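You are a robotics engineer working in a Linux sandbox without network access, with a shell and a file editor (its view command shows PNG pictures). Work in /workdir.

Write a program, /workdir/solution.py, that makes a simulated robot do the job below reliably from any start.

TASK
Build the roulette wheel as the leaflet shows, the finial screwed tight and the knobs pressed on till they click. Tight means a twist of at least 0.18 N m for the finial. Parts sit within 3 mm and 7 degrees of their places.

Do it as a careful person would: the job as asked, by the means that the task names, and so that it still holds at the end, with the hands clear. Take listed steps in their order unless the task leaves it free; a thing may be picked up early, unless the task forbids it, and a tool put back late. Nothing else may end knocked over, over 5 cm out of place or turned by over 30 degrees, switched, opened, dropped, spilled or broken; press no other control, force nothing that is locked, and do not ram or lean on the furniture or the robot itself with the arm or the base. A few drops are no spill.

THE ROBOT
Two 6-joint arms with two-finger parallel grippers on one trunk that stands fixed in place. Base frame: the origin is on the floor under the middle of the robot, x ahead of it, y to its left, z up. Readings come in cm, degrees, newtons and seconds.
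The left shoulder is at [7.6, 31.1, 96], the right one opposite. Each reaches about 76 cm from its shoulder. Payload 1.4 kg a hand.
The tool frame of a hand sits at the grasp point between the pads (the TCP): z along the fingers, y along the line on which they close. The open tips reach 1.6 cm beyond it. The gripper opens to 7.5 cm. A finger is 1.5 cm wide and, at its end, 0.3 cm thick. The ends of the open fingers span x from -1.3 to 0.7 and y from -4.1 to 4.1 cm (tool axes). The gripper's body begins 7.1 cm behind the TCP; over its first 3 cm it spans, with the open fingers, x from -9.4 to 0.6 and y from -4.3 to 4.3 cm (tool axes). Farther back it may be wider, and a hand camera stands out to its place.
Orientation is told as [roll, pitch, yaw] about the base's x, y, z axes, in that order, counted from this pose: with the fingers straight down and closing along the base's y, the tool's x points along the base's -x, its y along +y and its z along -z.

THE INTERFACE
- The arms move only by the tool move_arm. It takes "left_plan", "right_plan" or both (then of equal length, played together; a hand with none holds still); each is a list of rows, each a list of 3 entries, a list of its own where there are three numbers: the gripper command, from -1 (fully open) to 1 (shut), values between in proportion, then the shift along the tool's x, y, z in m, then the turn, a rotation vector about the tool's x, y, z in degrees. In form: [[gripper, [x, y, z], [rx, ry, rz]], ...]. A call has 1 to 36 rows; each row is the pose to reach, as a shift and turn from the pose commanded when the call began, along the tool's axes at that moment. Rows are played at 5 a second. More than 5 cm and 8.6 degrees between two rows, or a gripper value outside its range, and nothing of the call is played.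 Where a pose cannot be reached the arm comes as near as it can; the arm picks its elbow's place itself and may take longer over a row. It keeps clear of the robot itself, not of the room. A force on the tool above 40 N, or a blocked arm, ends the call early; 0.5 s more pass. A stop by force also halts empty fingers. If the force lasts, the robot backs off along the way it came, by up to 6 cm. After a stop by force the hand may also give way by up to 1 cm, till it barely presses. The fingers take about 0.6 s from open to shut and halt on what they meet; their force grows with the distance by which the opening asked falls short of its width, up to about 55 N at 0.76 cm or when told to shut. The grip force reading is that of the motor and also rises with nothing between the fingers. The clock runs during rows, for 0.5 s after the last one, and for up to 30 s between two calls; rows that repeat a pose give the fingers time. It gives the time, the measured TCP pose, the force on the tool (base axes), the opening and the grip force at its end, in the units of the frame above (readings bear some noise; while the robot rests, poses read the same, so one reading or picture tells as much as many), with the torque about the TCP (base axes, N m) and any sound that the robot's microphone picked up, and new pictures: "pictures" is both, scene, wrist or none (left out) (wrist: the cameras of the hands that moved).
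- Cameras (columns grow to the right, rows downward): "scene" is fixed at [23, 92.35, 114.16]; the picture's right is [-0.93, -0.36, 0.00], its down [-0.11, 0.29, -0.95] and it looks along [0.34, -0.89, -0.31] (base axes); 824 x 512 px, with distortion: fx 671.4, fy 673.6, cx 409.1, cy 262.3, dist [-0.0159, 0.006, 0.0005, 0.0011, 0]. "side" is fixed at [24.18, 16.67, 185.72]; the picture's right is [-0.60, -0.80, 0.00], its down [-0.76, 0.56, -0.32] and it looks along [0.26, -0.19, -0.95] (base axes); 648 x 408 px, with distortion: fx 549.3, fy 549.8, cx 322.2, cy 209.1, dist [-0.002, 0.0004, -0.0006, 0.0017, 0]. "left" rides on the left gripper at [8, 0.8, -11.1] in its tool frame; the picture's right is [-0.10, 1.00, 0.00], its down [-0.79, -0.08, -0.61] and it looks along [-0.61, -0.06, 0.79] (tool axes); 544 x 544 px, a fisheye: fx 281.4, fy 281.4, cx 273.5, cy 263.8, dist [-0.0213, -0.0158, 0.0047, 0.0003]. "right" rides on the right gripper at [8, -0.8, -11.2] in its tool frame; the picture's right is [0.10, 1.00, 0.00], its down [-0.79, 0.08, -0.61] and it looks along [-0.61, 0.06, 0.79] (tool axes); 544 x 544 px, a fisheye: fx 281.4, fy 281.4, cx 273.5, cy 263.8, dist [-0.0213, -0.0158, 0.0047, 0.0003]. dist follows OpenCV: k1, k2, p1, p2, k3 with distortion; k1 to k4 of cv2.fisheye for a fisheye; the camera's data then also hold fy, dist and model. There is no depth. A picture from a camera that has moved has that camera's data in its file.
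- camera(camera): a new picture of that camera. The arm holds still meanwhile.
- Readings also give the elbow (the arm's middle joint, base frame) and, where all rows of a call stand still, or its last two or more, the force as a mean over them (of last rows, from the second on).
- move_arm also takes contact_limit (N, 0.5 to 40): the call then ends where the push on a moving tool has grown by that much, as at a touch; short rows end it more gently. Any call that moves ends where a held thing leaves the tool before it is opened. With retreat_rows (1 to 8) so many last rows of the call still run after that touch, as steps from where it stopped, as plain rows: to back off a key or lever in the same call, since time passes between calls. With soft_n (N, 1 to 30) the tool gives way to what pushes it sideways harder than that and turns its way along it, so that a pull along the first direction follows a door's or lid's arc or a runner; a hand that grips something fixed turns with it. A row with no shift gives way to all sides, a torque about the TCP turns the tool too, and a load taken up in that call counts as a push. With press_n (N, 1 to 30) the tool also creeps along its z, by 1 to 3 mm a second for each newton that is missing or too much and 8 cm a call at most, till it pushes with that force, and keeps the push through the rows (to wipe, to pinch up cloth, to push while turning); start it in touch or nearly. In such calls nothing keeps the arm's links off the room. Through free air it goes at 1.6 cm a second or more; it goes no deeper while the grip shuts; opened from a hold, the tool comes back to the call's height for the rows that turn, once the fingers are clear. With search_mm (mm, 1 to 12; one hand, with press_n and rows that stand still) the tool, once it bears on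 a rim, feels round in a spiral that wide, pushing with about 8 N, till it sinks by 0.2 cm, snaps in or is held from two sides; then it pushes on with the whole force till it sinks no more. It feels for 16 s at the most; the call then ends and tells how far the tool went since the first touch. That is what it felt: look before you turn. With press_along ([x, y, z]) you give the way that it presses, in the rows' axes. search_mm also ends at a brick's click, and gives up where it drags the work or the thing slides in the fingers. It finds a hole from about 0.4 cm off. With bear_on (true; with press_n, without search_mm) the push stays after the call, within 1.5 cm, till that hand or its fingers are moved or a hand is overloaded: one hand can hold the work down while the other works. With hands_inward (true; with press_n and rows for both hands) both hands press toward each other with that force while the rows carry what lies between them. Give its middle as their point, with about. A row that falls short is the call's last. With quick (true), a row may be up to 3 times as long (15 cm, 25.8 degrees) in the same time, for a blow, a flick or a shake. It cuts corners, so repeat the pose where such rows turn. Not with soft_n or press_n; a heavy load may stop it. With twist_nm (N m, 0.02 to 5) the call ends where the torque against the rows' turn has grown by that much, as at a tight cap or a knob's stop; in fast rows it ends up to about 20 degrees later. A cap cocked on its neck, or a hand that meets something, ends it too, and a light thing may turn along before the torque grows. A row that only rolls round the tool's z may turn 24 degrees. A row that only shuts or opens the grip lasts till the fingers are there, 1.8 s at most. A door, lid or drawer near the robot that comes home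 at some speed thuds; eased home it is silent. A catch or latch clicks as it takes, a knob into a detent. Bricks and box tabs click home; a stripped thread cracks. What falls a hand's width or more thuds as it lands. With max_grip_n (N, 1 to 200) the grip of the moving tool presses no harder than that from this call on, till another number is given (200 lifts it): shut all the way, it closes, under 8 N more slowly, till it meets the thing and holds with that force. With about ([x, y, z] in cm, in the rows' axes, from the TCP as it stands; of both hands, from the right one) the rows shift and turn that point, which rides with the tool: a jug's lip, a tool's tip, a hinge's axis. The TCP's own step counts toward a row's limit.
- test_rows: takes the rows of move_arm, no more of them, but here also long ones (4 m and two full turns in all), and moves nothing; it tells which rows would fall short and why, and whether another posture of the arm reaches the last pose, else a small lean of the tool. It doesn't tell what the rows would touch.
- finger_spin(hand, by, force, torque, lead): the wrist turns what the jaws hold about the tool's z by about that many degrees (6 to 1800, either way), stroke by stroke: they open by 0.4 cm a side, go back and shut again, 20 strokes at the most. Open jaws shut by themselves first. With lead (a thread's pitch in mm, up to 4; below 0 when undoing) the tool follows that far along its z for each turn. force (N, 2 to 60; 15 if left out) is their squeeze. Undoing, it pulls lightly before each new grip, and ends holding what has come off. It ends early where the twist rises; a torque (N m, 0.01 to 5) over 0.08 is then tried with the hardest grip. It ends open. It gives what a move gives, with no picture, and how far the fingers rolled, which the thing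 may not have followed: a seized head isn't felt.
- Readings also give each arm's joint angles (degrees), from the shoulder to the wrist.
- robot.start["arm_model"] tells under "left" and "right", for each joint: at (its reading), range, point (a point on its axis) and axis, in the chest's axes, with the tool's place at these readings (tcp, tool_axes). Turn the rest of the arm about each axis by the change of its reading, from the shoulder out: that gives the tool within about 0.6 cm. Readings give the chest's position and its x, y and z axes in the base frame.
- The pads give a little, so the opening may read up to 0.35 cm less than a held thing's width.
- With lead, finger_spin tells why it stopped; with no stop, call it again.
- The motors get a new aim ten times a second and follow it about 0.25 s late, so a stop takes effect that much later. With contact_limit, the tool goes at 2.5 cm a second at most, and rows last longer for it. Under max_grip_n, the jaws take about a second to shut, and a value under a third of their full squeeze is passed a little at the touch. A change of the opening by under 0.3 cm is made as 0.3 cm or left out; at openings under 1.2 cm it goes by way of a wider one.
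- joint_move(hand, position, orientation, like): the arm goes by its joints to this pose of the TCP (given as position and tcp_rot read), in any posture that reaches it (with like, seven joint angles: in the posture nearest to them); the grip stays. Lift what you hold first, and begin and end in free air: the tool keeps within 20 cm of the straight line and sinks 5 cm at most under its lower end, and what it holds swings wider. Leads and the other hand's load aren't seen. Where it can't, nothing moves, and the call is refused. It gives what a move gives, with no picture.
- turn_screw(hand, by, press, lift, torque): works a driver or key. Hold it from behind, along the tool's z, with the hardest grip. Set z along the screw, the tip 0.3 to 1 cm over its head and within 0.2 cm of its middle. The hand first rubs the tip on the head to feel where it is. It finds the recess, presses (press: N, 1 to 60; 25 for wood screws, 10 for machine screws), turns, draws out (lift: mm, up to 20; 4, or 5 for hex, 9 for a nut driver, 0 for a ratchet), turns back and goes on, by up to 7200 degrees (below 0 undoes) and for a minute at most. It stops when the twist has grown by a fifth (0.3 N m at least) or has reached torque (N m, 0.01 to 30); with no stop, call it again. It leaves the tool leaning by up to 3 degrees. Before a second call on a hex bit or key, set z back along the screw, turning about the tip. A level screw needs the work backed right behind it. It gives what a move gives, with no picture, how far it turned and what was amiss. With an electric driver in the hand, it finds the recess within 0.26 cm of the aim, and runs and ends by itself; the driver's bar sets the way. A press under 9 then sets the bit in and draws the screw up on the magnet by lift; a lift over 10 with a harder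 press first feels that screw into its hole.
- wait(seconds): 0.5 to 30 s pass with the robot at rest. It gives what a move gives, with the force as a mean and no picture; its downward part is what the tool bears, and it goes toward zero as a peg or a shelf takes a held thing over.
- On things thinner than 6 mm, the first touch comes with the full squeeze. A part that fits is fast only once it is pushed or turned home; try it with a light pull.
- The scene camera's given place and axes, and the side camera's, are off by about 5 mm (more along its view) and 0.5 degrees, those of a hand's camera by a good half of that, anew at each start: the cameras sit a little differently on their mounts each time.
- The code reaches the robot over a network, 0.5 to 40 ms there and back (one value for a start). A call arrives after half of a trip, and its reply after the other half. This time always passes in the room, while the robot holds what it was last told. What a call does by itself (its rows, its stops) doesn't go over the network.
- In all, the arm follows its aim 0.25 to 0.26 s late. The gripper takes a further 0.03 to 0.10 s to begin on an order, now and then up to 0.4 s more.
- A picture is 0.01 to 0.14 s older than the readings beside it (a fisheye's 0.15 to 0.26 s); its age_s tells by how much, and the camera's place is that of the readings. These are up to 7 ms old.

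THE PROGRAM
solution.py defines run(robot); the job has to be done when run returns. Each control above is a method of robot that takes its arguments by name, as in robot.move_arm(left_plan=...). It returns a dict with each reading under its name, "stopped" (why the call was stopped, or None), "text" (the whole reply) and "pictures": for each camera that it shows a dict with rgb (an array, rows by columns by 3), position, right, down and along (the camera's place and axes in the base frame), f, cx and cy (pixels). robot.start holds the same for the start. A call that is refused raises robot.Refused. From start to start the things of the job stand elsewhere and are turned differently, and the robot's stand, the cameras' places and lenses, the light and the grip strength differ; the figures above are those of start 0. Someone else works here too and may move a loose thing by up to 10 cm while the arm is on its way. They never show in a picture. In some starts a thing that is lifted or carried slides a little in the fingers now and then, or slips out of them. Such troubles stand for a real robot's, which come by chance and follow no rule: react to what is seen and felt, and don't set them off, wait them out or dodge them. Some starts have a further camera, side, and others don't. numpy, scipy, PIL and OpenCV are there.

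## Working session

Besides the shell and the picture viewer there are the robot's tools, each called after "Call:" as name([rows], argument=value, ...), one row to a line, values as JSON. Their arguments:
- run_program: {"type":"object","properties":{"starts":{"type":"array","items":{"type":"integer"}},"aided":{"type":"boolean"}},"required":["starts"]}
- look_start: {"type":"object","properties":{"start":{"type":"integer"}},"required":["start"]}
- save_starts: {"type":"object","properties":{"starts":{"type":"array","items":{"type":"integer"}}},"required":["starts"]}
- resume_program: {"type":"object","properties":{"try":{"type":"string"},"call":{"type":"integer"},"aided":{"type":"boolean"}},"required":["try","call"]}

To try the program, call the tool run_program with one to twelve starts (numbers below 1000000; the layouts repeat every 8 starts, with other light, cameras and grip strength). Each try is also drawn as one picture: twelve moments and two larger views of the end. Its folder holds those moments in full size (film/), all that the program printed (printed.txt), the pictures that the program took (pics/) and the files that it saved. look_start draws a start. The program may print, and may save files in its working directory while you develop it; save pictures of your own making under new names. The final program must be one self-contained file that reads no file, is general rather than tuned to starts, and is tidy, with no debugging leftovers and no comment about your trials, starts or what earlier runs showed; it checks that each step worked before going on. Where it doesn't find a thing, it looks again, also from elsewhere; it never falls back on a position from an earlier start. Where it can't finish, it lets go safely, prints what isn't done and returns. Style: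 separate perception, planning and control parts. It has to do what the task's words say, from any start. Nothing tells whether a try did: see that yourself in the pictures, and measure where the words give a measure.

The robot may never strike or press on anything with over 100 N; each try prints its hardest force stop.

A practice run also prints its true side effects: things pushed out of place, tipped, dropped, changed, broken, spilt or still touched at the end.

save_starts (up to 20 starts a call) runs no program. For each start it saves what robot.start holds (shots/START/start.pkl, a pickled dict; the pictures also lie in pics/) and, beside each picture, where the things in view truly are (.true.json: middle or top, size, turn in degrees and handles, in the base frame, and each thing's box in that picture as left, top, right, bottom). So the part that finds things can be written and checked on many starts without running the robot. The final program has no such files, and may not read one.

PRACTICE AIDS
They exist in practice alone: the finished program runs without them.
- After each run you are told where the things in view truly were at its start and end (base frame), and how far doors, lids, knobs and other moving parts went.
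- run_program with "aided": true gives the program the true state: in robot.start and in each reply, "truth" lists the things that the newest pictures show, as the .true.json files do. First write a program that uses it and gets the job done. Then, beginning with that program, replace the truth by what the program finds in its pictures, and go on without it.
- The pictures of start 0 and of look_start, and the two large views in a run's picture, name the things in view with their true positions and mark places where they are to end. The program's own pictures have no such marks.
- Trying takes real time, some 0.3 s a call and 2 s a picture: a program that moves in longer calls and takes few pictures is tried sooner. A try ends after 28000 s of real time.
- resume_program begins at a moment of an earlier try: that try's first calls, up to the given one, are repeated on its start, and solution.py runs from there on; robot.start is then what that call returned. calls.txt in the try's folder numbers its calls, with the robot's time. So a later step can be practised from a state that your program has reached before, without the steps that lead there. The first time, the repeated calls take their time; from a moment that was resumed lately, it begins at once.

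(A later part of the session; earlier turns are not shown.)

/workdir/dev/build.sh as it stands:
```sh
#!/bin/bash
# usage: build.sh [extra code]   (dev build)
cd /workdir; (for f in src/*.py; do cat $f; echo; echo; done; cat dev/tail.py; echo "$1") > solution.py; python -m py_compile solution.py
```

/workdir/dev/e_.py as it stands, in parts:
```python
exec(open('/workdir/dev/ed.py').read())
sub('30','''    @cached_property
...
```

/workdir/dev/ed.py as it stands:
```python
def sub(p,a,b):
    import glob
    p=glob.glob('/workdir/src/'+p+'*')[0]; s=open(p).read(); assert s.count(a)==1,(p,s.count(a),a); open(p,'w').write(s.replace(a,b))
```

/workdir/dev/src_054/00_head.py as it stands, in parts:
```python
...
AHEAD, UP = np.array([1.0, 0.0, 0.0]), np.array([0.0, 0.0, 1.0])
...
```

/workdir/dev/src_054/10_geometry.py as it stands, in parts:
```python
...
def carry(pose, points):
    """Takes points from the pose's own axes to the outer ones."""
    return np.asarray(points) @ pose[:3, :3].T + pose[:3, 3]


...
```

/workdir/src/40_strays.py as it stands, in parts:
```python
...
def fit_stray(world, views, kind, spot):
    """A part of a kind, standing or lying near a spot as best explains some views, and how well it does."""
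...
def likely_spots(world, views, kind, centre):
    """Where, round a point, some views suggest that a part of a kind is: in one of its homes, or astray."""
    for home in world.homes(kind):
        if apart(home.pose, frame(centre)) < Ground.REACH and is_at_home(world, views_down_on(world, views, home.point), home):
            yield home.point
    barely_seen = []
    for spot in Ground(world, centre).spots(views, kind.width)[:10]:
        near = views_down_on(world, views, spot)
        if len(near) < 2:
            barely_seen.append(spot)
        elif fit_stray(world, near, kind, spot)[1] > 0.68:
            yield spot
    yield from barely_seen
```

```bash
cd /workdir; cat src/20_models.py
```

```text
# ======================================================================================
# Models of the parts and of the robot. A part's origin is the middle of its underside.
# ======================================================================================

SLOT_RADIUS, SLOT_HEIGHT = 11.0, 3.93
SLOTS = [upright(SLOT_RADIUS * direction(k * 45 * DEG) + SLOT_HEIGHT * UP, (45 * k + 90 * (1 - k % 2)) * DEG)
         for k in range(8)]
DEFLECTOR_SEATS = tuple(raised(slot, -0.93) for slot in SLOTS)
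PINS = [4.55 * direction(k * 90 * DEG) for k in range(4)]
KNOB_SEATS = tuple(upright(pin + 0.5 * UP) for pin in PINS)


def rectangle_edges(place, half_length, half_width, spacing, step=ANY_STEP):
    corners = carry(place, np.array([[1, 1, 0], [-1, 1, 0], [-1, -1, 0], [1, -1, 0]]) * (half_length, half_width, 0))
    return [line_edge(a, b, spacing, step) for a, b in zip(corners, np.roll(corners, -1, axis=0))]


def bowl_rings(spacing):
    return [ring_edge(9.37, 3.58, spacing, (1, 0, 0.5)), ring_edge(12.66, 4.03, spacing, (-1, 0, -1)),
            ring_edge(14.18, 5.71, 2 * spacing, (1, 0, 1)), ring_edge(14.71, 5.71, 2 * spacing, (-1, 0, -1))]


def bowl_slots(spacing):
    return [edge for slot in SLOTS for edge in
            rectangle_edges(raised(slot, 0.04), 0.6, 0.3, min(spacing, 0.2), (1, 0, 0))
            + rectangle_edges(raised(slot, 0.04), 0.95, 0.61, min(spacing, 0.3))]


BOWL_BODY = Lathe([(0, 0), (15.15, 0), (15.15, 5.3), (14.8, 5.65), (14.0, 5.65), (12.7, 3.98), (9.4, 3.54),
                   (9.4, 1.1), (0.6, 1.1), (0.6, 4.0), (0.4, 4.3), (0, 4.3)])
BOWL = Shape([BOWL_BODY], bowl_rings)


def deflector(body_lines, peg_lines):
    """A six-sided body with a ridge, on a peg."""
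    rim = (1.3, 0), (0.45, 0.6), (-0.45, 0.6), (-1.3, 0), (-0.45, -0.6), (0.45, -0.6)
    corners = [(x, y, z) for z in (0.89, 1.57) for x, y in rim] + [(0.4, 0, 1.95), (-0.4, 0, 1.95)]
    top_lines = [(6 + k, 6 + (k + 1) % 6) for k in range(6)]
    top_lines += [(12, 13), (12, 6), (12, 7), (12, 11), (13, 8), (13, 9), (13, 10)]
    return Shape([Convex(corners, top_lines + body_lines), box((-0.55, 0.55), (-0.25, 0.25), (0, 0.9), peg_lines)])


DEFLECTOR = deflector([], [])
DEFLECTOR_ALL_ROUND = deflector([(k, other) for k in range(6) for other in ((k + 1) % 6, k + 6)],
                                [(0, 2), (2, 6), (6, 4), (4, 0), (0, 1), (2, 3), (4, 5), (6, 7)])

BEARING = Shape([Lathe([(0.64, 0), (1.6, 0), (1.6, 1.0), (0.64, 1.0)], rings=(1, 2, 3), flanks=(1,))],
                lambda spacing: [ring_edge(1.35, 1.01, spacing, (0, 0, 1)), ring_edge(0.94, 1.01, spacing, (0, 0, -1))])

ROTOR = Shape([Lathe([(0, 0), (9.05, 0), (9.05, 1.3), (5.48, 1.52), (1.53, 2.58), (1.53, 4.37), (0.35, 4.37),
                      (0.35, 9.15), (0.39, 9.15), (0.39, 9.97), (0.28, 10.1), (0, 10.1)],
                     rings=(2, 4, 5, 10), flanks=(4, 6, 8))],
              lambda spacing: [ring_edge(5.48, 1.53, spacing, (-1, 0, -1))])

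TURRET = Shape([Lathe([(0.42, 0), (1.6, 0), (1.6, 0.35), (1.18, 0.66), (0.96, 2.8), (1.2, 3.0), (1.2, 3.4), (0.42, 3.4)],
                      rings=(1, 2, 3, 6, 7), flanks=(3, 5))])

CROSS = Shape([Lathe([(0.51, 0), (1.2, 0), (1.2, 1.17), (0.51, 1.17)], rings=(1, 2, 3), flanks=(1,))]
              + [(solid, upright(pin, heading(pin))) for pin in PINS for solid in (
                  box((-3.4, -0.55), (-0.265, 0.265), (0.03, 0.49), [(1, 5), (3, 7), (0, 4), (2, 6)]),
                  Lathe([(0, 0), (0.565, 0), (0.565, 0.5), (0.21, 0.5), (0.21, 1.33), (0, 1.33)],
                        rings=(1, 2, 4), flanks=(3,)))])

FINIAL = Shape([Lathe([(0, 0), (1.3, 0), (1.3, 1.36), (0.3, 2.15), (0.57, 2.76), (0.18, 3.4), (0, 3.4)],
                      rings=(1, 2, 5), flanks=(1, 2, 4), limbs=(4,))])

KNOB = Shape([Lathe([(0, 0), (0.745, 0), (0.75, 1.11), (0.665, 1.5), (0.36, 1.8), (0, 1.8)],
                    rings=(1,), flanks=(1, 2, 3), limbs=(2, 3, 4))])

TRAY_HOLES = [upright((x, y, 1.0)) for x in (-6.9, -2.3, 2.3, 6.9) for y in (-2.5, 2.5)]
TRAY = Shape([box((-8.8, 8.8), (-4.2, 4.2), (0, 1.59), [(1, 3), (3, 7), (7, 5), (5, 1), (0, 2), (2, 6), (6, 4), (4, 0)])])
OVERSIZE = Shape([Lathe([(0, 0), (2.6, 0), (2.6, 3.4), (0, 3.4)])])


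@lru_cache(maxsize=32)
def bowl_shapes(filled):
    """The bowl with deflectors in the numbered slots: without its rings, and with them."""
    solids = [BOWL_BODY] + [(DEFLECTOR.solids[0][0], DEFLECTOR_SEATS[slot]) for slot in filled]
    return Shape(solids, bowl_slots), Shape(solids, lambda spacing: bowl_rings(spacing) + bowl_slots(spacing))


@lru_cache(maxsize=8)
def cross_with_knobs(pins):
    return Shape(CROSS.solids + [(KNOB.solids[0][0], KNOB_SEATS[pin]) for pin in pins])


@dataclass(eq=False)
class Kind:
    """A kind of part, how it is gripped, and where it belongs.

    It is gripped across width, with the finger tips at tip_height over its origin; the opening then
    reads gap. Its seats count from a part of the kind base, and it first meets that part entry above them.
    Its weight is in N. Once fallen, it lies turned by one of its falls and is gripped at the height waist.
    """
    name: str
    shape: Shape
    width: float = 0.0
    gap: float = 0.0
    tip_height: float = 0.0
    base: "Kind" = None
    seats: tuple = ()
    entry: float = 0.0
    weight: float = 0.0
    falls: tuple = ()
    waist: float = 0.0

    @property
    def opening(self):
        return self.width + 1.4

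    @property
    def height(self):
        return self.shape.corners[:, 2].max()

    def resting(self, point, axes):
        """Its pose when, turned to some axes, it rests on a level surface with its waist over a point."""
        return frame(point - axes[:, 2] * (self.waist, self.waist, 0) - (self.shape.corners @ axes[2]).min() * UP, axes)


def on_axis(height):
    return (upright(height * UP),)


def rolled(*angles):
    return tuple(rot_x(angle * DEG) for angle in angles)


A_BOWL, A_TRAY, A_STRANGER = Kind("bowl", BOWL), Kind("tray", TRAY), Kind("stranger", TURRET)
A_DEFLECTOR = Kind("deflector", DEFLECTOR, 1.2, 1.07, 1.07, A_BOWL, DEFLECTOR_SEATS, 0.93, 0.1,
                   (*rolled(90, 149, 68, 25), rot_y(49 * DEG)), 1.23)
A_BEARING = Kind("bearing", BEARING, 3.2, 2.87, 0.2, A_BOWL, on_axis(1.0), 3.3, 0.4, rolled(90), 0.9)
A_ROTOR = Kind("rotor", ROTOR, 0.7, 0.7, 6.3, A_BOWL, on_axis(2.0), 2.3, 4.35)
A_TURRET = Kind("turret", TURRET, 2.4, 2.06, 1.2, A_ROTOR, on_axis(4.4), 5.7, 0.9, rolled(98), 3.0)
A_CROSS = Kind("cross", CROSS, 2.4, 2.15, 0.25, A_ROTOR, on_axis(7.8), 2.3, 0.7)
A_FINIAL = Kind("finial", FINIAL, 2.6, 2.45, 0.3, A_ROTOR, on_axis(9.7), 0.4, 0.55, rolled(90), 0.9)
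A_KNOB = Kind("knob", KNOB, 1.5, 1.39, 0.3, A_CROSS, KNOB_SEATS, 0.83, 0.1, rolled(90), 0.85)
LEAFLET_ORDER = (A_DEFLECTOR, A_BEARING, A_ROTOR, A_TURRET, A_CROSS, A_FINIAL, A_KNOB)
SMALL_KINDS = (A_BEARING, A_TURRET, A_FINIAL, A_KNOB)

FINIAL_TIGHT, THREAD_PITCH = 9.0, 0.125
ROTOR_PIVOT, ROTOR_PLAY = 1.6, 4.4 * DEG


@dataclass(eq=False)
class Thing:
    """A thing, or a seat for one. Its place counts from the thing that it is on, if any."""
    kind: Kind
    place: np.ndarray
    on: "Thing" = None

    @property
    def pose(self):
        return self.place if self.on is None else self.on.pose @ self.place

    @property
    def point(self):
        return self.pose[:3, 3]

    @property
    def root(self):
        return self if self.on is None else self.on.root

    @property
    def looks(self):
        """Its shape with the edges that tell most: of a deflector in a hole, those on top."""
        return DEFLECTOR_ALL_ROUND if self.kind is A_DEFLECTOR and self.on is None else self.kind.shape

    @property
    def fallen(self):
        return tilt_of(self.place) > 3 * DEG

    @property
    def underside(self):
        return carry(self.pose, self.kind.shape.corners)[:, 2].min()

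    def found_at(self, pose):
        """Takes over a measured pose; what the thing is on shifts with it."""
        if self.fallen:
            self.place = pose
        else:
            self.root.place = shifted(self.root.place, pose[:3, 3] - self.point)
            self.place = swung(self.place, self.place[:3, 3], yaw_of(pose) - yaw_of(self.pose))


# ---- the hand, in the tool's axes ------------------------------------------------------

OPEN, FINGER_FRONT, FINGER_TIP = 7.5, 0.55, 1.65
FINGER_BACK = [(0.334, 1.37), (0.555, 0.17), (0.73, -0.93), (1.027, -1.73), (1.53, -2.93), (2.19, -4.53)]


def finger_slant(z):
    return -0.58 - 0.89 * (FINGER_TIP - z)


def finger_piece(side, sections):
    return Convex([(x, side * y, z) for z, thickness in sections
                   for x in (FINGER_FRONT, finger_slant(z)) for y in (0.03, 0.03 + thickness)])


FINGER_PIECES = [(side, finger_piece(side, sections)) for side in (-1, 1)
                 for sections in ([(FINGER_TIP, 0.3), (-0.8, 0.735)], [(-0.8, 0.735), (-6.5, 3.0)])]


def fingers(gap):
    return Shape([(piece, frame((0, side * gap / 2, 0))) for side, piece in FINGER_PIECES])


class FingerLines:
    """The outline of the open fingers as their own camera sees it."""

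    def __init__(self, gap):
        self.gap = gap

    def edges(self, eye, spacing):
        found = []
        for side in (-1, 1):
            back = [(FINGER_FRONT + 0.02, y, z) for y, z in FINGER_BACK]
            lines = [(a, b, spacing) for a, b in zip(back, back[1:])]
            lines += [((-1.24, 0.06, 1.27), (-3.36, 0.06, -1.83), spacing),
                      ((FINGER_FRONT, 0.06, 0.9), (FINGER_FRONT, 0.06, -4.1), spacing),
                      ((FINGER_FRONT, 0.08, FINGER_TIP), (FINGER_FRONT, 0.28, FINGER_TIP), 0.05)]
            for *ends, pace in lines:
                found.append(line_edge(*(np.add(ends, (0, self.gap / 2, 0)) * (1, side, 1)), pace))
        return np.vstack(found)


@lru_cache(maxsize=64)
def hand_balls(gap):
    """Balls (x, y, z, radius) that cover the hand, its camera and the camera's bracket."""
    balls = [(x, side * (gap / 2 + y), z, 0.03 + 0.06 * (FINGER_TIP - z))
             for thickness, z in [(0.3, FINGER_TIP), (0.43, 0.9), *FINGER_BACK[1:], (2.15, -6.5)]
             for x in np.linspace(finger_slant(z), FINGER_FRONT, 3 if z > -2 else 5)
             for y in ((0.1, thickness) if z > -1 else (thickness,)) for side in (-1, 1)]
    balls += [(x, y, -8.6, 2.0) for x in (-8.2, -5.6, -3.0, -0.6) for y in (-3.0, 0, 3.0)]
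    balls += [(8, y, -11.1, 1.9) for y in (-0.8, 0.8)]
    return np.array(balls + [(5, 0, -13, 2), (1.5, 0, -14, 2), (-4.4, 0, -12, 3.6), (-4.4, 0, -16.6, 4.2)])


# ---- the arm ---------------------------------------------------------------------------

UPPER_ARM, FOREARM, WRIST_LINK = 26.4, np.array([24.5, 0.0, 6.0]), 7.4
SHOULDER_OUT, HAND_OFFSET = 2.0, np.array([4.4, 0.0, 16.63])
FLANGE_TO_TOOL = np.array([[0.0, 0, 1], [0, 1, 0], [-1, 0, 0]])
HAND_DOWN = np.diag([-1.0, 1, -1])
JOINT_LOW = np.array([-140, -40, -70, -86, -86, -116]) * DEG
JOINT_HIGH = np.array([140, 116, 83, 86, 86, 116]) * DEG
STIFFNESS, MOST_GIVE = np.array([80, 80, 80, 10, 10, 10.0]), 8.0
PLATE = Shape([box((-8, 16), (-42, 42), (79, 85.2))])
PLATE_IN_SIGHT = (Shape([box((-8, 15.8), (-42, 42), (80, 86.3))]), np.eye(4), 0.45)
PLATE_AT_WORST = box((-8, 17.8), (-42, 42), (84, 87))


def hand_axes(yaw, lean=0.0):
    """Fingers down and closing across the yaw, their tips leaning out along it."""
    return rot_z(yaw) @ rot_y(-lean) @ HAND_DOWN


def hand_yaw(pose):
    return heading(pose[:3, 1]) - math.pi / 2


def hand_lean(pose):
    return math.atan2(pose[:3, 2] @ direction(hand_yaw(pose)), -pose[2, 2])


def plate_gap(reading):
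    """How far the robot takes a hand to be from its shoulder plate; it reckons with open fingers."""
    balls = hand_balls(OPEN)
    return (PLATE.distance(carry(reading, balls[:, :3])) - balls[:, 3]).min() if reading[0, 3] < 34 else np.inf


def behind_plate(eye, point):
    """Whether the shoulder plate, whose place is not well known, may hide a point."""
    return PLATE_AT_WORST.cuts(point[None], eye, 0.3)[0]


def arm_points(base, joints):
    """The shoulder, elbow, pitch joint and wrist, and the tool's axes."""
    swing = rot_z(joints[0])
    shoulder = base + swing[:, 0] * SHOULDER_OUT
    elbow = shoulder + swing @ rot_y(joints[1])[:, 2] * UPPER_ARM
    pitch = elbow + swing @ rot_y(joints[1] + joints[2]) @ FOREARM
    axes = swing @ rot_y(joints[1] + joints[2] + joints[3])
    wrist = pitch + axes[:, 0] * WRIST_LINK
    return shoulder, elbow, pitch, wrist, axes @ rot_z(joints[4]) @ rot_x(joints[5]) @ FLANGE_TO_TOOL


def tool_pose(base, joints):
    *_, wrist, axes = arm_points(base, joints)
    return frame(wrist + axes @ HAND_OFFSET, axes)


def joints_for(base, pose, stretch=False):
    """The joint angles, elbow up, that put the tool at a pose; if it is too far, None or the stretched arm."""
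    wrist = pose[:3, 3] - pose[:3, :3] @ HAND_OFFSET - base
    swing = heading(wrist)
    axes = rot_z(-swing) @ pose[:3, :3] @ FLANGE_TO_TOOL.T
    pitch = math.atan2(-axes[2, 0], axes[0, 0])
    out = math.hypot(wrist[0], wrist[1]) - SHOULDER_OUT - WRIST_LINK * math.cos(pitch)
    up = wrist[2] + WRIST_LINK * math.sin(pitch)
    forearm = math.hypot(FOREARM[0], FOREARM[2])
    cosine = (out ** 2 + up ** 2 - UPPER_ARM ** 2 - forearm ** 2) / (2 * UPPER_ARM * forearm)
    if abs(cosine) > 1 and not stretch:
        return None
    bend = math.acos(min(1.0, max(-1.0, cosine)))
    shoulder = math.atan2(out, up) - math.atan2(forearm * math.sin(bend), UPPER_ARM + forearm * cosine)
    elbow = bend - math.atan2(FOREARM[0], FOREARM[2])
    return np.array([swing, shoulder, elbow, pitch - shoulder - elbow,
                     math.asin(min(1.0, max(-1.0, axes[1, 0]))), math.atan2(-axes[1, 2], axes[1, 1])])


def upper_arm_balls(base, joints):
    return np.c_[np.linspace(*arm_points(base, joints)[:2], 7), [6.2] * 7]


def arm_balls(base, joints):
    """Balls that cover the forearm and the wrist with its motor."""
    _, elbow, pitch, wrist, _ = arm_points(base, joints)
    outward = (rot_z(joints[0]) @ rot_y(joints[1:4].sum()))[:, 2]
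    centres = [*np.linspace(elbow, pitch, 6), wrist + 3.5 * outward, wrist + 7 * outward]
    return np.c_[centres, [4.5] * 6 + [4, 4]]
```

```bash
cd /workdir; cat src/39_world.py src/55_views.py; cat dev/sk.py; cat dev/tr.sh
```

```text
# ---- what is known, and keeping track of it ------------------------------------------

class Missing(Trouble):
    """A thing is not where it was believed to be."""

    def __init__(self, thing, how="is not where it was"):
        super().__init__(f"the {thing.kind.name} {how}")
        self.thing = thing


class World:
    """The table and the things on it. The wheel is the bowl with all that has been fitted to it."""

    def __init__(self):
        self.height, self.table = -np.inf, None
        self.bowl, self.things = None, []
        self.finial_tight = False
        self.failed_poses = []

    @property
    def wheel(self):
        return [thing for thing in self.things if thing.root is self.bowl]

    def fitted(self, kind):
        return [thing for thing in self.wheel if thing.kind is kind]

    def loose(self, kind):
        return [thing for thing in self.things if thing.kind is kind and thing.root is not self.bowl]

    def still_to_fit(self):
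        return [kind for kind in LEAFLET_ORDER for _ in range(len(kind.seats) - len(self.fitted(kind)))]

    def is_filled(self, kind, seat):
        return any(apart(seat, thing.place) < 1 for thing in self.fitted(kind))

    def open_seats(self, kind):
        return [Thing(kind, seat, base) for base in self.fitted(kind.base)
                for seat in kind.seats if not self.is_filled(kind, seat)]

    def empty_holes(self):
        """The holes of the tray that have no deflector."""
        return [Thing(A_DEFLECTOR, hole, tray) for tray in self.loose(A_TRAY) for hole in TRAY_HOLES
                if all(part.on is not tray or apart(part.place, hole) > 1 for part in self.loose(A_DEFLECTOR))]

    def homes(self, kind):
        return self.open_seats(kind) + (self.empty_holes() if kind is A_DEFLECTOR else [])

    def filled(self, kind):
        """The numbers of the seats that have got a part of a kind."""
        return tuple(k for k, seat in enumerate(kind.seats) if self.is_filled(kind, seat))

    def blockers(self, thing):
        """The shapes that may hide a thing."""
        near = [other for other in self.things if other is not thing and other.kind is not A_STRANGER
                and length(other.point - thing.point) < other.kind.shape.extent + thing.kind.shape.extent + 8]
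        if thing is self.bowl:
            near = [other for other in near if other.kind is not A_DEFLECTOR]
        return [(other.kind.shape, other.pose, -0.05 if other is thing.on else 0.03) for other in near]

    def take_stock(self, shots):
        """Maps the table anew and lists what stands on it beside the wheel."""
        if len(shots) < 3:
            raise Trouble("the table cannot be looked over")
        wheel, wanted, views = self.wheel, self.still_to_fit(), [shot.view() for shot in shots]
        self.table = TableMap(views, self.height, wheel)
        found = find_things(self.table, views, wheel, wanted)
        trays = [thing for thing in found if thing.kind is A_TRAY]
        holes = [part.place for part in self.loose(A_DEFLECTOR) if part.on] if self.loose(A_TRAY) else TRAY_HOLES
        for old, new in zip(self.loose(A_TRAY), trays):
            new.place = upright(new.point, yaw_of(old.pose) + wrapped(yaw_of(new.pose) - yaw_of(old.pose), math.pi))
        self.things = wheel + found + [Thing(A_DEFLECTOR, hole, tray) for tray in trays for hole in holes
                                       if A_DEFLECTOR in wanted]
        note("stock", [(thing.kind.name[:3], *thing.point[:2].round(1).tolist()) for thing in found])


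class Tracker:
    """The pose of a thing, made surer by every view in which it is found."""

    DRIFT = spread(0.03, 0.03, 0.1 * DEG, 0.1 * DEG)

    def __init__(self, world, thing, doubt, pose=None):
        self.world, self.thing, self.doubt = world, thing, doubt
        self.pose = thing.pose if pose is None else pose
        self.sightings = 0

    def match(self, view, blockers, yaws):
        if self.thing is self.world.bowl:
            return fit_bowl(view, self.world.filled(A_DEFLECTOR), self.pose, self.doubt, blockers)
        return locate(view, self.thing.looks, self.pose, self.doubt, blockers, yaws)

    def update(self, view, yaws=(0.0,), quiet=False):
        """Gives False if the thing should show in the view and does not; a faint match only bears out earlier ones."""
        blockers, self.doubt = self.world.blockers(self.thing), self.doubt + self.DRIFT
        if Outline(view, self.thing.looks, self.pose, blockers).share < 0.15:
            note("hidden", self.thing.kind.name, quiet=quiet)
            return True
        match = self.match(view, blockers, yaws)
        note("see", self.thing.kind.name, match.score, match.share, step_between(self.pose, match.pose) / np.repeat([1, DEG], 3), quiet=quiet)
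        if match.score < 0.7:
            faint = match.score > 0.52 or match.share < 0.3 or behind_plate(view.eye, self.pose[:3, 3])
            return faint and self.sightings > 0
        self.pose, self.doubt = match.pose, np.linalg.inv(np.linalg.inv(self.doubt) + match.information)
        self.sightings += 1
        return True


@dataclass
class Grip:
    """A part in a hand, gripped across some width. taken is its place in the hand at first, pose as last seen."""
    kind: Kind
    width: float
    taken: np.ndarray
    pose: np.ndarray
    home: Thing
    setbacks: int = 0

    def update(self, view):
        """Looks for the part between the fingers, where it may have slid; gives False if it is not to be seen there."""
        expected, axes, shape = view.hand @ self.taken, view.hand[:3, :3], self.home.looks
        if Outline(view, shape, expected).share < 0.15:
            return True
        firm = locate(view, shape, expected, spread_in(axes, [0.1, 0.1, 0.1, 1 * DEG, 2 * DEG, 1 * DEG]))
        note("held", firm.score, firm.share, step_between(self.taken, inverse(view.hand) @ firm.pose) / np.repeat([1, DEG], 3))
        doubt = spread_in(axes, [0.25, 0.05, 0.25, 1 * DEG, 5 * DEG, 1 * DEG]) + spread(0, 0.3, 0, 0)
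        starts = [nudged(expected, np.r_[0, 0, 0, turn * DEG * axes[:, 1]]) for turn in (0, -10, 10)]
        slid = [locate(view, shape, start, doubt) for start in starts if firm.score < 0.8]
        match = max([firm] + [match for match, odds in zip(slid, (0.12, 0.16, 0.16)) if match.score > firm.score + odds],
                    key=lambda match: match.score)
        if match.score < 0.6:
            return False
        self.pose = inverse(view.hand) @ match.pose
        if match is not firm or length(match.pose[:3, 3] - expected[:3, 3]) > 0.2:
            note("SLID", match.score, match.share, step_between(self.taken, self.pose) / np.repeat([1, DEG], 3))
            self.taken = self.pose
        return True
# ---- where to look from ----------------------------------------------------------------

def polar_pose(base, swing, reach, height, yaw=0.0, lean=0.0):
    """A hand pose by its bearing and distance from an arm's base; yaw counts from that bearing."""
    return frame(base + reach * direction(swing) + height * UP, hand_axes(swing + yaw, lean))


def parking_pose(base, lean):
    return polar_pose(base, np.sign(base[1]) * 40 * DEG, 27 + max(0, 30 * lean), 3, 0, lean)


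def survey_poses(base, attempt):
    """High poses from which one hand's camera sees its half of the table; other ones at each attempt."""
    inward, aside = -np.sign(base[1]), (0, 12, -12)[attempt % 3]
    return [polar_pose(base, inward * (swing + aside) * DEG, reach, height, inward * (yaw - 2 * aside) * DEG, lean * DEG)
            for swing, reach, height, yaw, lean in
            ((-40, 32, 2, 0, 3), (-5, 42, 4, 0, 15), (0, 25, 0, 0, 0), (38, 42, 2, -10, 12), (48, 32, 0, -45, 0))]


def calibration_poses(space, bowl, count):
    """Postures, as unlike each other as can be, from which the camera sees much of the bowl."""
    base, random = space.model.base, np.random.default_rng(0)
    ring = carry(bowl, [slot[:3, 3] for slot in SLOTS])
    far = length((bowl[:3, 3] - base)[:2])
    view, found = View(space.model.lens, None), []
    for _ in range(1500):
        pose = polar_pose(base, heading(bowl[:3, 3] - base) + random.uniform(-0.8, 0.8), random.uniform(20, min(far + 6, 60)),
                          bowl[2, 3] - base[2] + random.uniform(16, 25), random.uniform(-1.2, 1.2), random.uniform(-0.2, 0.8))
        view.pose, view.blockers = pose @ space.model.mount, [(fingers(OPEN), pose, 0), PLATE_IN_SIGHT]
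        distance = length(view.eye - bowl[:3, 3])
        if distance < 46 and view.eye[2] - bowl[2, 3] > 0.55 * distance and view.shows(ring).sum() >= 6:
            if space.room(pose, OPEN, reserve=8 * DEG) > 2.5:
                found.append((distance, pose))
    found = [pose for _, pose in sorted(found, key=lambda item: item[0])[:max(20, len(found) // 2)]]
    joints = np.array([space.model.joints(pose) for pose in found]).reshape(-1, 6) * (1, 1.5, 1.5, 1, 1.3, 0.6)
    chosen = [0] if found else []
    while 0 < len(chosen) < min(count, len(found)):
        chosen.append(np.linalg.norm(joints[:, None] - joints[chosen], axis=2).min(axis=1).argmax())
    return sorted((found[k] for k in chosen), key=hand_yaw)


def overhead_poses(space, centre):
    """Poses from which the camera looks down, as steeply as can be, on a point and on six more round it."""
    model, view, found = space.model, View(space.model.lens, None), []
    for target in [centre] + [centre + 10 * direction(k * 60 * DEG) for k in range(6)]:
        swing, far = heading(target - model.base), length((target - model.base)[:2])
        poses = [polar_pose(model.base, swing, far - short, space.table + height - model.base[2], yaw * DEG, lean * DEG)
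                 for short, height, yaw, lean in itertools.product(range(-6, 25, 3), (10, 14), (0, -50, 50), (0, 15, 30))]
        for pose in sorted(poses, key=lambda pose: length((model.eye(pose) - target) * (1, 1, 0.3)) + abs(pose[0, 1])):
            view.pose, view.blockers = pose @ model.mount, [(fingers(OPEN), pose, 1.0)]
            if view.shows(target[None])[0] and space.room(pose, OPEN, reserve=4 * DEG) > 1.5:
                found += [pose] * all(apart(pose, other) > 3 for other in found)
                break
    return found


def close_poses(space, thing, count, suits=lambda view: True):
    """Poses from which the camera gets a view that suits of a thing, from nearby and from unlike directions."""
    random, view, found = np.random.default_rng(0), View(space.model.lens, None), []
    corners = carry(thing.pose, thing.kind.shape.corners)
    for _ in range(1500):
        yaw = heading(thing.point - space.model.base) + random.uniform(-1.9, 1.9)
        place = thing.point + random.uniform((-7, -7, 3), (7, 7, 8)) + thing.kind.height * UP
        pose = frame(place, hand_axes(yaw, random.uniform(-0.4, 0.9)))
        view.pose, view.blockers = pose @ space.model.mount, [(fingers(OPEN), pose, 0.5), PLATE_IN_SIGHT]
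        if len(found) < 60 and space.joints(pose, 4 * DEG) is not None and view.shows(corners).mean() > 0.95:
            if suits(view) and space.room(pose, OPEN) > 1.2 and not behind_plate(view.eye, thing.point - AHEAD):
                found.append((view.eye - thing.point, pose))
    found = sorted(found, key=lambda item: length(item[0]))[:30]
    sights, chosen = unit(np.array([sight for sight, _ in found]).reshape(-1, 3)), [0] if found else []
    while 0 < len(chosen) < min(count, len(found)):
        chosen.append(np.linalg.norm(sights[:, None] - sights[chosen], axis=2).min(axis=1).argmax())
    return [found[k][1] for k in chosen]
exec(open('lib.py').read())
def load_seek(name):
    r,n=name.split('_')[-2:]; run=([x for x in name.split('_')[:-2]] or ['045'])[0]
    class U(pickle.Unpickler):
        def persistent_load(s,k): return globals()[k]
    W,V,p,k=U(open(f'/workdir/runs/{run}_start{r}/seek_{n}.pkl','rb')).load()
    for v in V:
        if isinstance(v.cloth,np.ndarray): v.cloth=Cloth(v.cloth,W.height)
    T=W.table; T.inland=cv2.distanceTransform(T.top.astype(np.uint8),cv2.DIST_L2,3)*T.PACE; T.points=T.place(np.dstack(np.meshgrid(*map(np.arange,T.SIZE))))
    return W,V,p,k
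#!/bin/bash
# usage: tr.sh RUNPREFIX [n]
for r in /workdir/runs/$1_*; do echo "== ${r##*/}"; grep -E "TROUBLE|STOPPED|SHORT|REFUSED|SLID|no shot|END|Traceback|DROP|twists" $r/notes.txt | sed -E 's/ [0-9]+s\]/]/; s/ <.*//' | cut -c1-130 | head -${2:-8}; done
```

```bash
cd /workdir; python - <<'EOF'
exec(open('/workdir/dev/ed.py').read())
sub('40','''        if len(near) < 2:
            barely_seen.append(spot)
        elif fit_stray(world, near, kind, spot)[1] > 0.68:
            yield spot
''','''        if len(near) < 2:
            barely_seen.append(spot)
            continue
        part, score = fit_stray(world, near, kind, spot)
        if score > 0.68:
            yield np.r_[carry(part.pose, kind.waist * UP)[:2], spot[2]]
''')
EOF
dev/build.sh; ls runs/057_start228/*.pkl runs/057_start230/*.pkl | grep seek; grep -E "stray|marks" runs/057_start228/notes.txt | cut -c1-220 | head -30
```

```text
runs/057_start228/seek_107.pkl
runs/057_start228/seek_116.pkl
runs/057_start228/seek_125.pkl
runs/057_start228/seek_213.pkl
runs/057_start228/seek_222.pkl
runs/057_start230/seek_109.pkl
runs/057_start230/seek_118.pkl
runs/057_start230/seek_127.pkl
runs/057_start230/seek_136.pkl
runs/057_start230/seek_145.pkl
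runs/057_start230/seek_154.pkl
runs/057_start230/seek_223.pkl
runs/057_start230/seek_232.pkl
runs/057_start230/seek_287.pkl
runs/057_start230/seek_296.pkl
runs/057_start230/seek_306.pkl
runs/057_start230/seek_316.pkl
runs/057_start230/seek_326.pkl
runs/057_start230/seek_336.pkl
runs/057_start230/seek_368.pkl
runs/057_start230/seek_377.pkl
runs/057_start230/seek_414.pkl
runs/057_start230/seek_423.pkl
[107 194s] marks [[31.45, 19.09, 74.18, 0.79], [32.95, 16.84, 74.18, 0.76], [37.95, 24.59, 74.18, 0.74], [32.45, 28.84, 74.18, 0.38], [34.7, 19.59, 74.18, 0.37]]
[107 200s] stray turret [31.45 19.09 74.18] 4 0.83 [31.97 19.78 75.69] 99.17 [0.59 0.59 0.59 0.59 0.83 0.61 0.69 0.67]
[116 223s] stray turret [31.45 19.09 74.18] 4 0.67 [33.43 16.48 75.22] 91.91 [0.59 0.58 0.6  0.59 0.6  0.67 0.6  0.65]
[116 227s] stray turret [32.95 16.84 74.18] 4 0.83 [31.96 19.66 75.53] 97.21 [0.6  0.6  0.55 0.62 0.83 0.83 0.62 0.59]
[125 249s] stray turret [32.95 16.84 74.18] 4 0.86 [32.02 19.73 75.66] 98.59 [0.57 0.6  0.57 0.58 0.86 0.6  0.6  0.61]
[213 382s] marks [[24.22, 20.55, 74.18, 1.05], [26.22, -1.95, 74.18, 0.76], [38.22, 24.8, 74.18, 0.56], [34.72, 19.55, 74.18, 0.45], [35.22, 24.55, 74.18, 0.41]]
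[213 385s] stray bearing [24.22 20.55 74.18] 4 0.88 [24.18 20.34 74.19] 1.41 [0.88 0.88 0.88 0.88 0.6  0.65 0.59 0.59]
[222 403s] stray bearing [24.22 20.55 74.18] 4 0.93 [24.2  20.4  74.14] 0.40 [0.92 0.92 0.93 0.93 0.47 0.6  0.46 0.52]
```

```bash
cd /workdir; cat src/52_grasps.py
```

```text
# ---- how to hold a part, and by which arm ----------------------------------------------

LEANS = np.array([10, 5, 15, 0, 20, 25, -5, 30, -10, 35, -15, 40, -20, 45, -25, 50, -30, 55]) * DEG
STEEP_LEANS = np.array([60, 65, 70, 74, 77, 80]) * DEG
FALLEN_LEANS = np.arange(-142, 143, 7.5) * DEG
FAIR_COST, KNOB_PUSH, RIGHTS_ITSELF = 6.0, 20.0, 20 * DEG
ALIKE = np.repeat([1.5, 14 * DEG], 3)


def grasp_pose(kind, place, yaw, lean):
    """The hand round a part that stands upright at a place."""
    along = 0.3 * np.clip(lean / (30 * DEG), -1, 1)
    axes = hand_axes(yaw, lean)
    height = kind.tip_height + (FINGER_FRONT - abs(along)) * abs(math.sin(lean))
    return frame(place[:3, 3] + height * UP - axes @ (along, 0, FINGER_TIP), axes)


def lean_cost(lean):
    return (abs(lean - 10 * DEG) / (20 * DEG)) ** 1.5


@dataclass(eq=False)
class Hold:
    """The pose of a hand in the axes of a part that it grips across some width."""
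    pose: np.ndarray
    width: float

    @property
    def opening(self):
        return self.width + 1.4

    def turned(self, angle):
        return Hold(upright((0, 0, 0), angle) @ self.pose, self.width)


@lru_cache(maxsize=None)
def usual_holds(kind):
    """Holds round an upright part; a rotor that is far off is taken from the side, high on its spindle."""
    poses = [grasp_pose(kind, np.eye(4), 0, lean) for lean in LEANS]
    poses += [grasp_pose(kind, frame(2.3 * UP), 0, lean) for lean in STEEP_LEANS if kind is A_ROTOR]
    return [Hold(pose, kind.width) for pose in poses]


@lru_cache(maxsize=None)
def fallen_holds(kind):
    """Holds round the waist of a part that lies on its side; a deflector may also be taken by its ends."""
    ways = [(0, kind.width)] + [(90 * DEG, np.ptp(DEFLECTOR.corners[:, 0]))] * (kind is A_DEFLECTOR)
    holds = []
    for (yaw, width), lean in itertools.product(ways, FALLEN_LEANS):
        depth = np.clip((kind.width / 2 - 0.12 - FINGER_FRONT * abs(math.cos(lean))) / abs(math.sin(lean)), 0.1, 0.5)
        axes = hand_axes(yaw, lean)
        holds.append(Hold(frame(kind.waist * UP + (depth - FINGER_TIP) * axes[:, 2], axes), width))
    return holds


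@dataclass
class Grasp:
    """How an arm holds a part at one place."""
    arm: "Arm"
    thing: Thing
    hold: Hold
    cost: float = np.inf

    @property
    def pose(self):
        return self.thing.pose @ self.hold.pose


class Reach:
    """One arm's best grasp with each hold, at a part that is to be taken or a place that is to get one."""

    def __init__(self, world, arm, thing, margin=0.5, gone=None):
        self.arm, self.thing, self.kind, self.known = arm, thing, thing.kind, {}
        self.space = Space(world, arm, thing, without=[thing, gone], margin=margin)
        self.present, self.failed_poses = thing in world.things, world.failed_poses
        self.seat = not self.present and thing.root is world.bowl

    def __getitem__(self, hold):
        if hold not in self.known:
            grasps = [Grasp(self.arm, self.thing, hold.turned(turn)) for turn in self.turns(hold)]
            for grasp in grasps:
                grasp.cost = self.posture_cost(grasp.pose)
            grasps = sorted((grasp for grasp in grasps if grasp.cost < np.inf), key=lambda grasp: grasp.cost)
            self.known[hold] = next(filter(self.is_clear, grasps), Grasp(self.arm, self.thing, hold))
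        return self.known[hold]

    def turns(self, hold):
        """By how much a hold may be turned about the part's axis."""
        thing = self.thing
        if self.kind is A_DEFLECTOR and (self.present or thing.on or thing.fallen):
            return 0, math.pi
        if thing.fallen:
            yaws = heading(thing.pose[2, :3]) + np.array([0, math.pi])
        elif self.kind is A_CROSS and self.present:
            yaws = np.arange(45, 360, 90) * DEG
        else:
            yaws = heading(localise(thing.pose, 2 * thing.point - self.arm.model.base)) + np.arange(-120, 121, 15) * DEG
        return yaws - hand_yaw(hold.pose)

    def best(self, count=1):
        """The cheapest grasps at an upright part."""
        grasps = []
        for hold in usual_holds(self.kind):
            if len(grasps) < count or lean_cost(hand_lean(hold.pose)) < grasps[count - 1].cost:
                grasps = sorted(grasps + [self[hold]], key=lambda grasp: grasp.cost)
        return [grasp for grasp in grasps[:count] if grasp.cost < np.inf]

    def posture_cost(self, pose):
        model, point = self.arm.model, self.thing.point
        flattest = -0.4 if self.kind is not A_ROTOR else -0.6 if self.seat else -0.05
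        joints = self.space.joints(pose, 3 * DEG) if abs(pose[2, 1]) < 0.4 and pose[2, 2] < flattest else None
        if joints is None or hand_lean(pose) < -39 * DEG:
            return np.inf
        play = np.minimum(joints - JOINT_LOW, JOINT_HIGH - joints) / np.array([10, 10, 35, 8, 15, 15]) / DEG
        cost = lean_cost(hand_lean(pose)) + 0.3 * joints[5] ** 2 + 2 * np.square(np.maximum(0, 1 - play)).sum()
        cost += (max(0, -joints[2] - 30 * DEG) / (20 * DEG)) ** 2
        cost += 3 * behind_plate(model.eye(raised(pose, 3)), point)
        cost += 1.5 * max(0, 1.8 - plate_gap(tool_pose(model.base, joints)))
        cost += 3 * sum(length(step_between(pose, failed) / ALIKE) < 1 for failed in self.failed_poses)
        if self.seat and self.kind is A_KNOB:
            strength = model.strength(pose, point)
            cost += max(0, 28 - strength) / 4 if strength > KNOB_PUSH else np.inf
        return cost

    def is_clear(self, grasp):
        pose, opening = grasp.pose, grasp.hold.opening
        if self.space.room(pose, opening) < 0:
            return False
        above = raised(pose, self.kind.entry + 1) if self.seat else self.space.highest(pose, 2)
        _, aside, _ = localise(pose, above[:3, 3])
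        return (above[2, 3] > pose[2, 3] + 1.3 and abs(aside) < 0.35 + 2 * abs(pose[2, 1])
                and self.space.room(above, opening, reserve=2 * DEG) >= 0)


@dataclass
class Carry:
    take: Grasp = None
    put: Grasp = None
    cost: float = np.inf


def cheapest(options, default=Carry()):
    return min((option for option in options if option.cost < np.inf), key=lambda option: option.cost, default=default)


def direct_carry(source, target, holds):
    best = Carry()
    for hold in holds:
        least = 0 if source.thing.fallen else 2 * lean_cost(hand_lean(hold.pose))
        if least < best.cost and source[hold].cost < best.cost:
            best = cheapest([best, Carry(source[hold], target[hold], source[hold].cost + target[hold].cost)])
    return best


def bare_places(world, part, arms, near, count, room_wanted=5.0):
    """Places on the bare table where a part can stand for a while, well within the reach of some arms."""
    table, kind, radius = world.table, part.kind, part.kind.shape.corners[:, :2].max() + 1.5
    bare = table.top & (table.bare | table.under(BOWL, world.bowl.pose, 2) | table.under(kind.shape, part.pose, 3))
    free = cv2.distanceTransform(bare.astype(np.uint8), cv2.DIST_L2, 3) * table.PACE
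    points = table.points[::8, ::8][free[::8, ::8] > radius]
    room = np.min([thing.kind.shape.distance(localise(thing.pose, points + 0.5 * UP))
                   for thing in world.things if thing is not part], axis=0)
    room = np.minimum(room, points[:, 0] - 20) - radius
    points, room = points[room > 0.5], room[room > 0.5]
    costs = sum(np.square(np.linalg.norm(points - arm.model.base, axis=1) - 47) for arm in arms) / 40
    costs += np.linalg.norm(points - near, axis=1) / 20 + np.maximum(0, room_wanted - room)
    chosen = []
    for point in points[np.argsort(costs)]:
        if len(chosen) < count and all(length(point - other) > 5 for other in chosen):
            chosen.append(point)
    return [Thing(kind, upright(point)) for point in chosen]


def staged_carry(world, source, target):
    """The first leg of a carry by way of the table, where the part is gripped anew or changes hands."""
    takes, arms, best = source.best(4), (source.arm, target.arm), Carry()
    for place in bare_places(world, source.thing, arms, target.thing.point, 5):
        there, again = (Reach(world, arm, place, gone=source.thing) for arm in arms)
        first = cheapest(Carry(take, there[take.hold], take.cost + 0.3 * there[take.hold].cost) for take in takes)
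        onward = direct_carry(target, again, usual_holds(source.kind)).cost if first.take else np.inf
        best = cheapest([best, Carry(first.take, first.put, first.cost + onward + 2.5)])
    return best


def plan_carry(world, arms, kind, margin):
    """How to bring a loose, upright part of a kind to a seat, or at least nearer to one."""
    sources = [Reach(world, arm, part, margin) for arm in arms for part in world.loose(kind) if not part.fallen]
    targets = [Reach(world, arm, seat, margin) for arm in arms for seat in world.open_seats(kind)]
    sources, targets = ([reach for reach in group if reach.best()] for group in (sources, targets))
    each = [cheapest(direct_carry(source, target, usual_holds(kind)) for source in sources if source.arm is target.arm)
            for target in targets]
    fair = [item for item in each if item.cost < FAIR_COST]
    if fair:
        return max(fair, key=lambda item: item.put.cost) if kind is A_DEFLECTOR else cheapest(fair)
    if not sources or not targets or any(source.thing.on for source in sources):
        return cheapest(each)
    source, target = (min(group, key=lambda reach: reach.best()[0].cost) for group in (sources, targets))
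    return cheapest(each + [staged_carry(world, source, target)])


def plan_righting(world, arms, part):
    """How to stand a fallen part up, or else lay it down where that can be done."""
    kind, in_two = part.kind, []
    holds = usual_holds(kind) * (tilt_of(part.pose) < 40 * DEG) + fallen_holds(kind) * bool(kind.falls)
    sources = [Reach(world, arm, part, -0.05) for arm in arms]
    sources = [source for source in sources if any(source[hold].cost < np.inf for hold in holds)]

    def on_table(source, tilts, count):
        """Targets on the bare table, turned every way if they are tilted."""
        return [Reach(world, source.arm, Thing(kind, kind.resting(place.point, rot_z(yaw * DEG) @ axes)), gone=part)
                for place in bare_places(world, part, [source.arm], part.point, count, 9.0)
                for axes in tilts for yaw in range(0, 360, 30 if axes[2, 2] < 1 else 360)]

    def standing(source):
        """A deflector is stood in the tray, if it can be; a round part may be left to tip back onto its base."""
        holes = [Reach(world, source.arm, hole, 0.2) for hole in world.empty_holes() if kind is A_DEFLECTOR]
        tilts = [np.eye(3)] + [rot_x(RIGHTS_ITSELF)] * (kind in SMALL_KINDS)
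        return [hole for hole in holes if hole.best()] or on_table(source, tilts, 4)

    targets = {source: standing(source) for source in sources}
    at_once = cheapest(direct_carry(source, target, holds) for source in sources for target in targets[source])
    if at_once.cost < 2.5 * FAIR_COST:
        return at_once
    for source in sources:
        for lying in on_table(source, kind.falls[:1], 4):
            first = direct_carry(source, lying, holds)
            if first.take:
                second = cheapest(direct_carry(lying, target, fallen_holds(kind)) for target in targets[source])
                in_two.append(Carry(first.take, first.put, first.cost + 2 * second.cost))
    return cheapest(in_two, at_once)


def plan_put(world, arm, places):
    """Where an arm can put the part that it holds: the best of some places, or None."""
    hold = Hold(inverse(arm.grip.pose), arm.grip.width)
    return cheapest((Reach(world, arm, place, 0.2)[hold] for place in places), None)
```

```bash
cd /workdir; dev/build.sh; tail -30 solution.py
```

```text
    V=[copy.copy(v) for v in views]
    for v in V:
        for k in ('tones','edge_maps','oddness'): v.__dict__.pop(k,None)
    T=world.table; keep=T.points; T.points=None
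    with open('seek_%d.pkl'%(BASE[0]+len(LOG)),'wb') as f: Pick(f).dump((world,V,point,kind))
    T.points=keep
def drops(plan):
    """plan: {kind name: [fraction of the carry, or None, for each carry of that kind]}"""
    real=Cell.travel; done=[]
    def travel(self,arm,pose,floor=0.0):
        g=arm.grip
        if g and not any(g is d for d in done) and not g.home.fallen and plan.get(g.kind.name):
            done.append(g); f=plan[g.kind.name].pop(0)
            if f is not None:
                path=Space(self.world,arm,floor=floor,margin=0.3).route(arm.hand,pose,arm.gap,g)
                d=np.cumsum([length(b[:3,3]-a[:3,3]) for a,b in zip([arm.hand]+path,path)]); k=max(1,int(np.searchsorted(d,f*d[-1])))
                arm.follow(path[:k],3.0); note('DROP',g.kind.name,f,(arm.hand@g.pose)[:3,3])
                arm.opening=arm.gap+0.8; arm.grip=None; arm.follow(path[k:k+3] or path[-1:],3.0); arm.set_grip(0)
                raise Missing(Thing(g.kind,arm.hand@g.pose),'was dropped on purpose')
        return real(self,arm,pose,floor)
    Cell.travel=travel
class Enough(Exception): pass
def until(test):
    """ends a resumed try at the first mark at which test(job) holds"""
    global mark
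    real=mark
    def mark(job):
        real(job)
        if test(job): raise Trouble('the practice is over')
```

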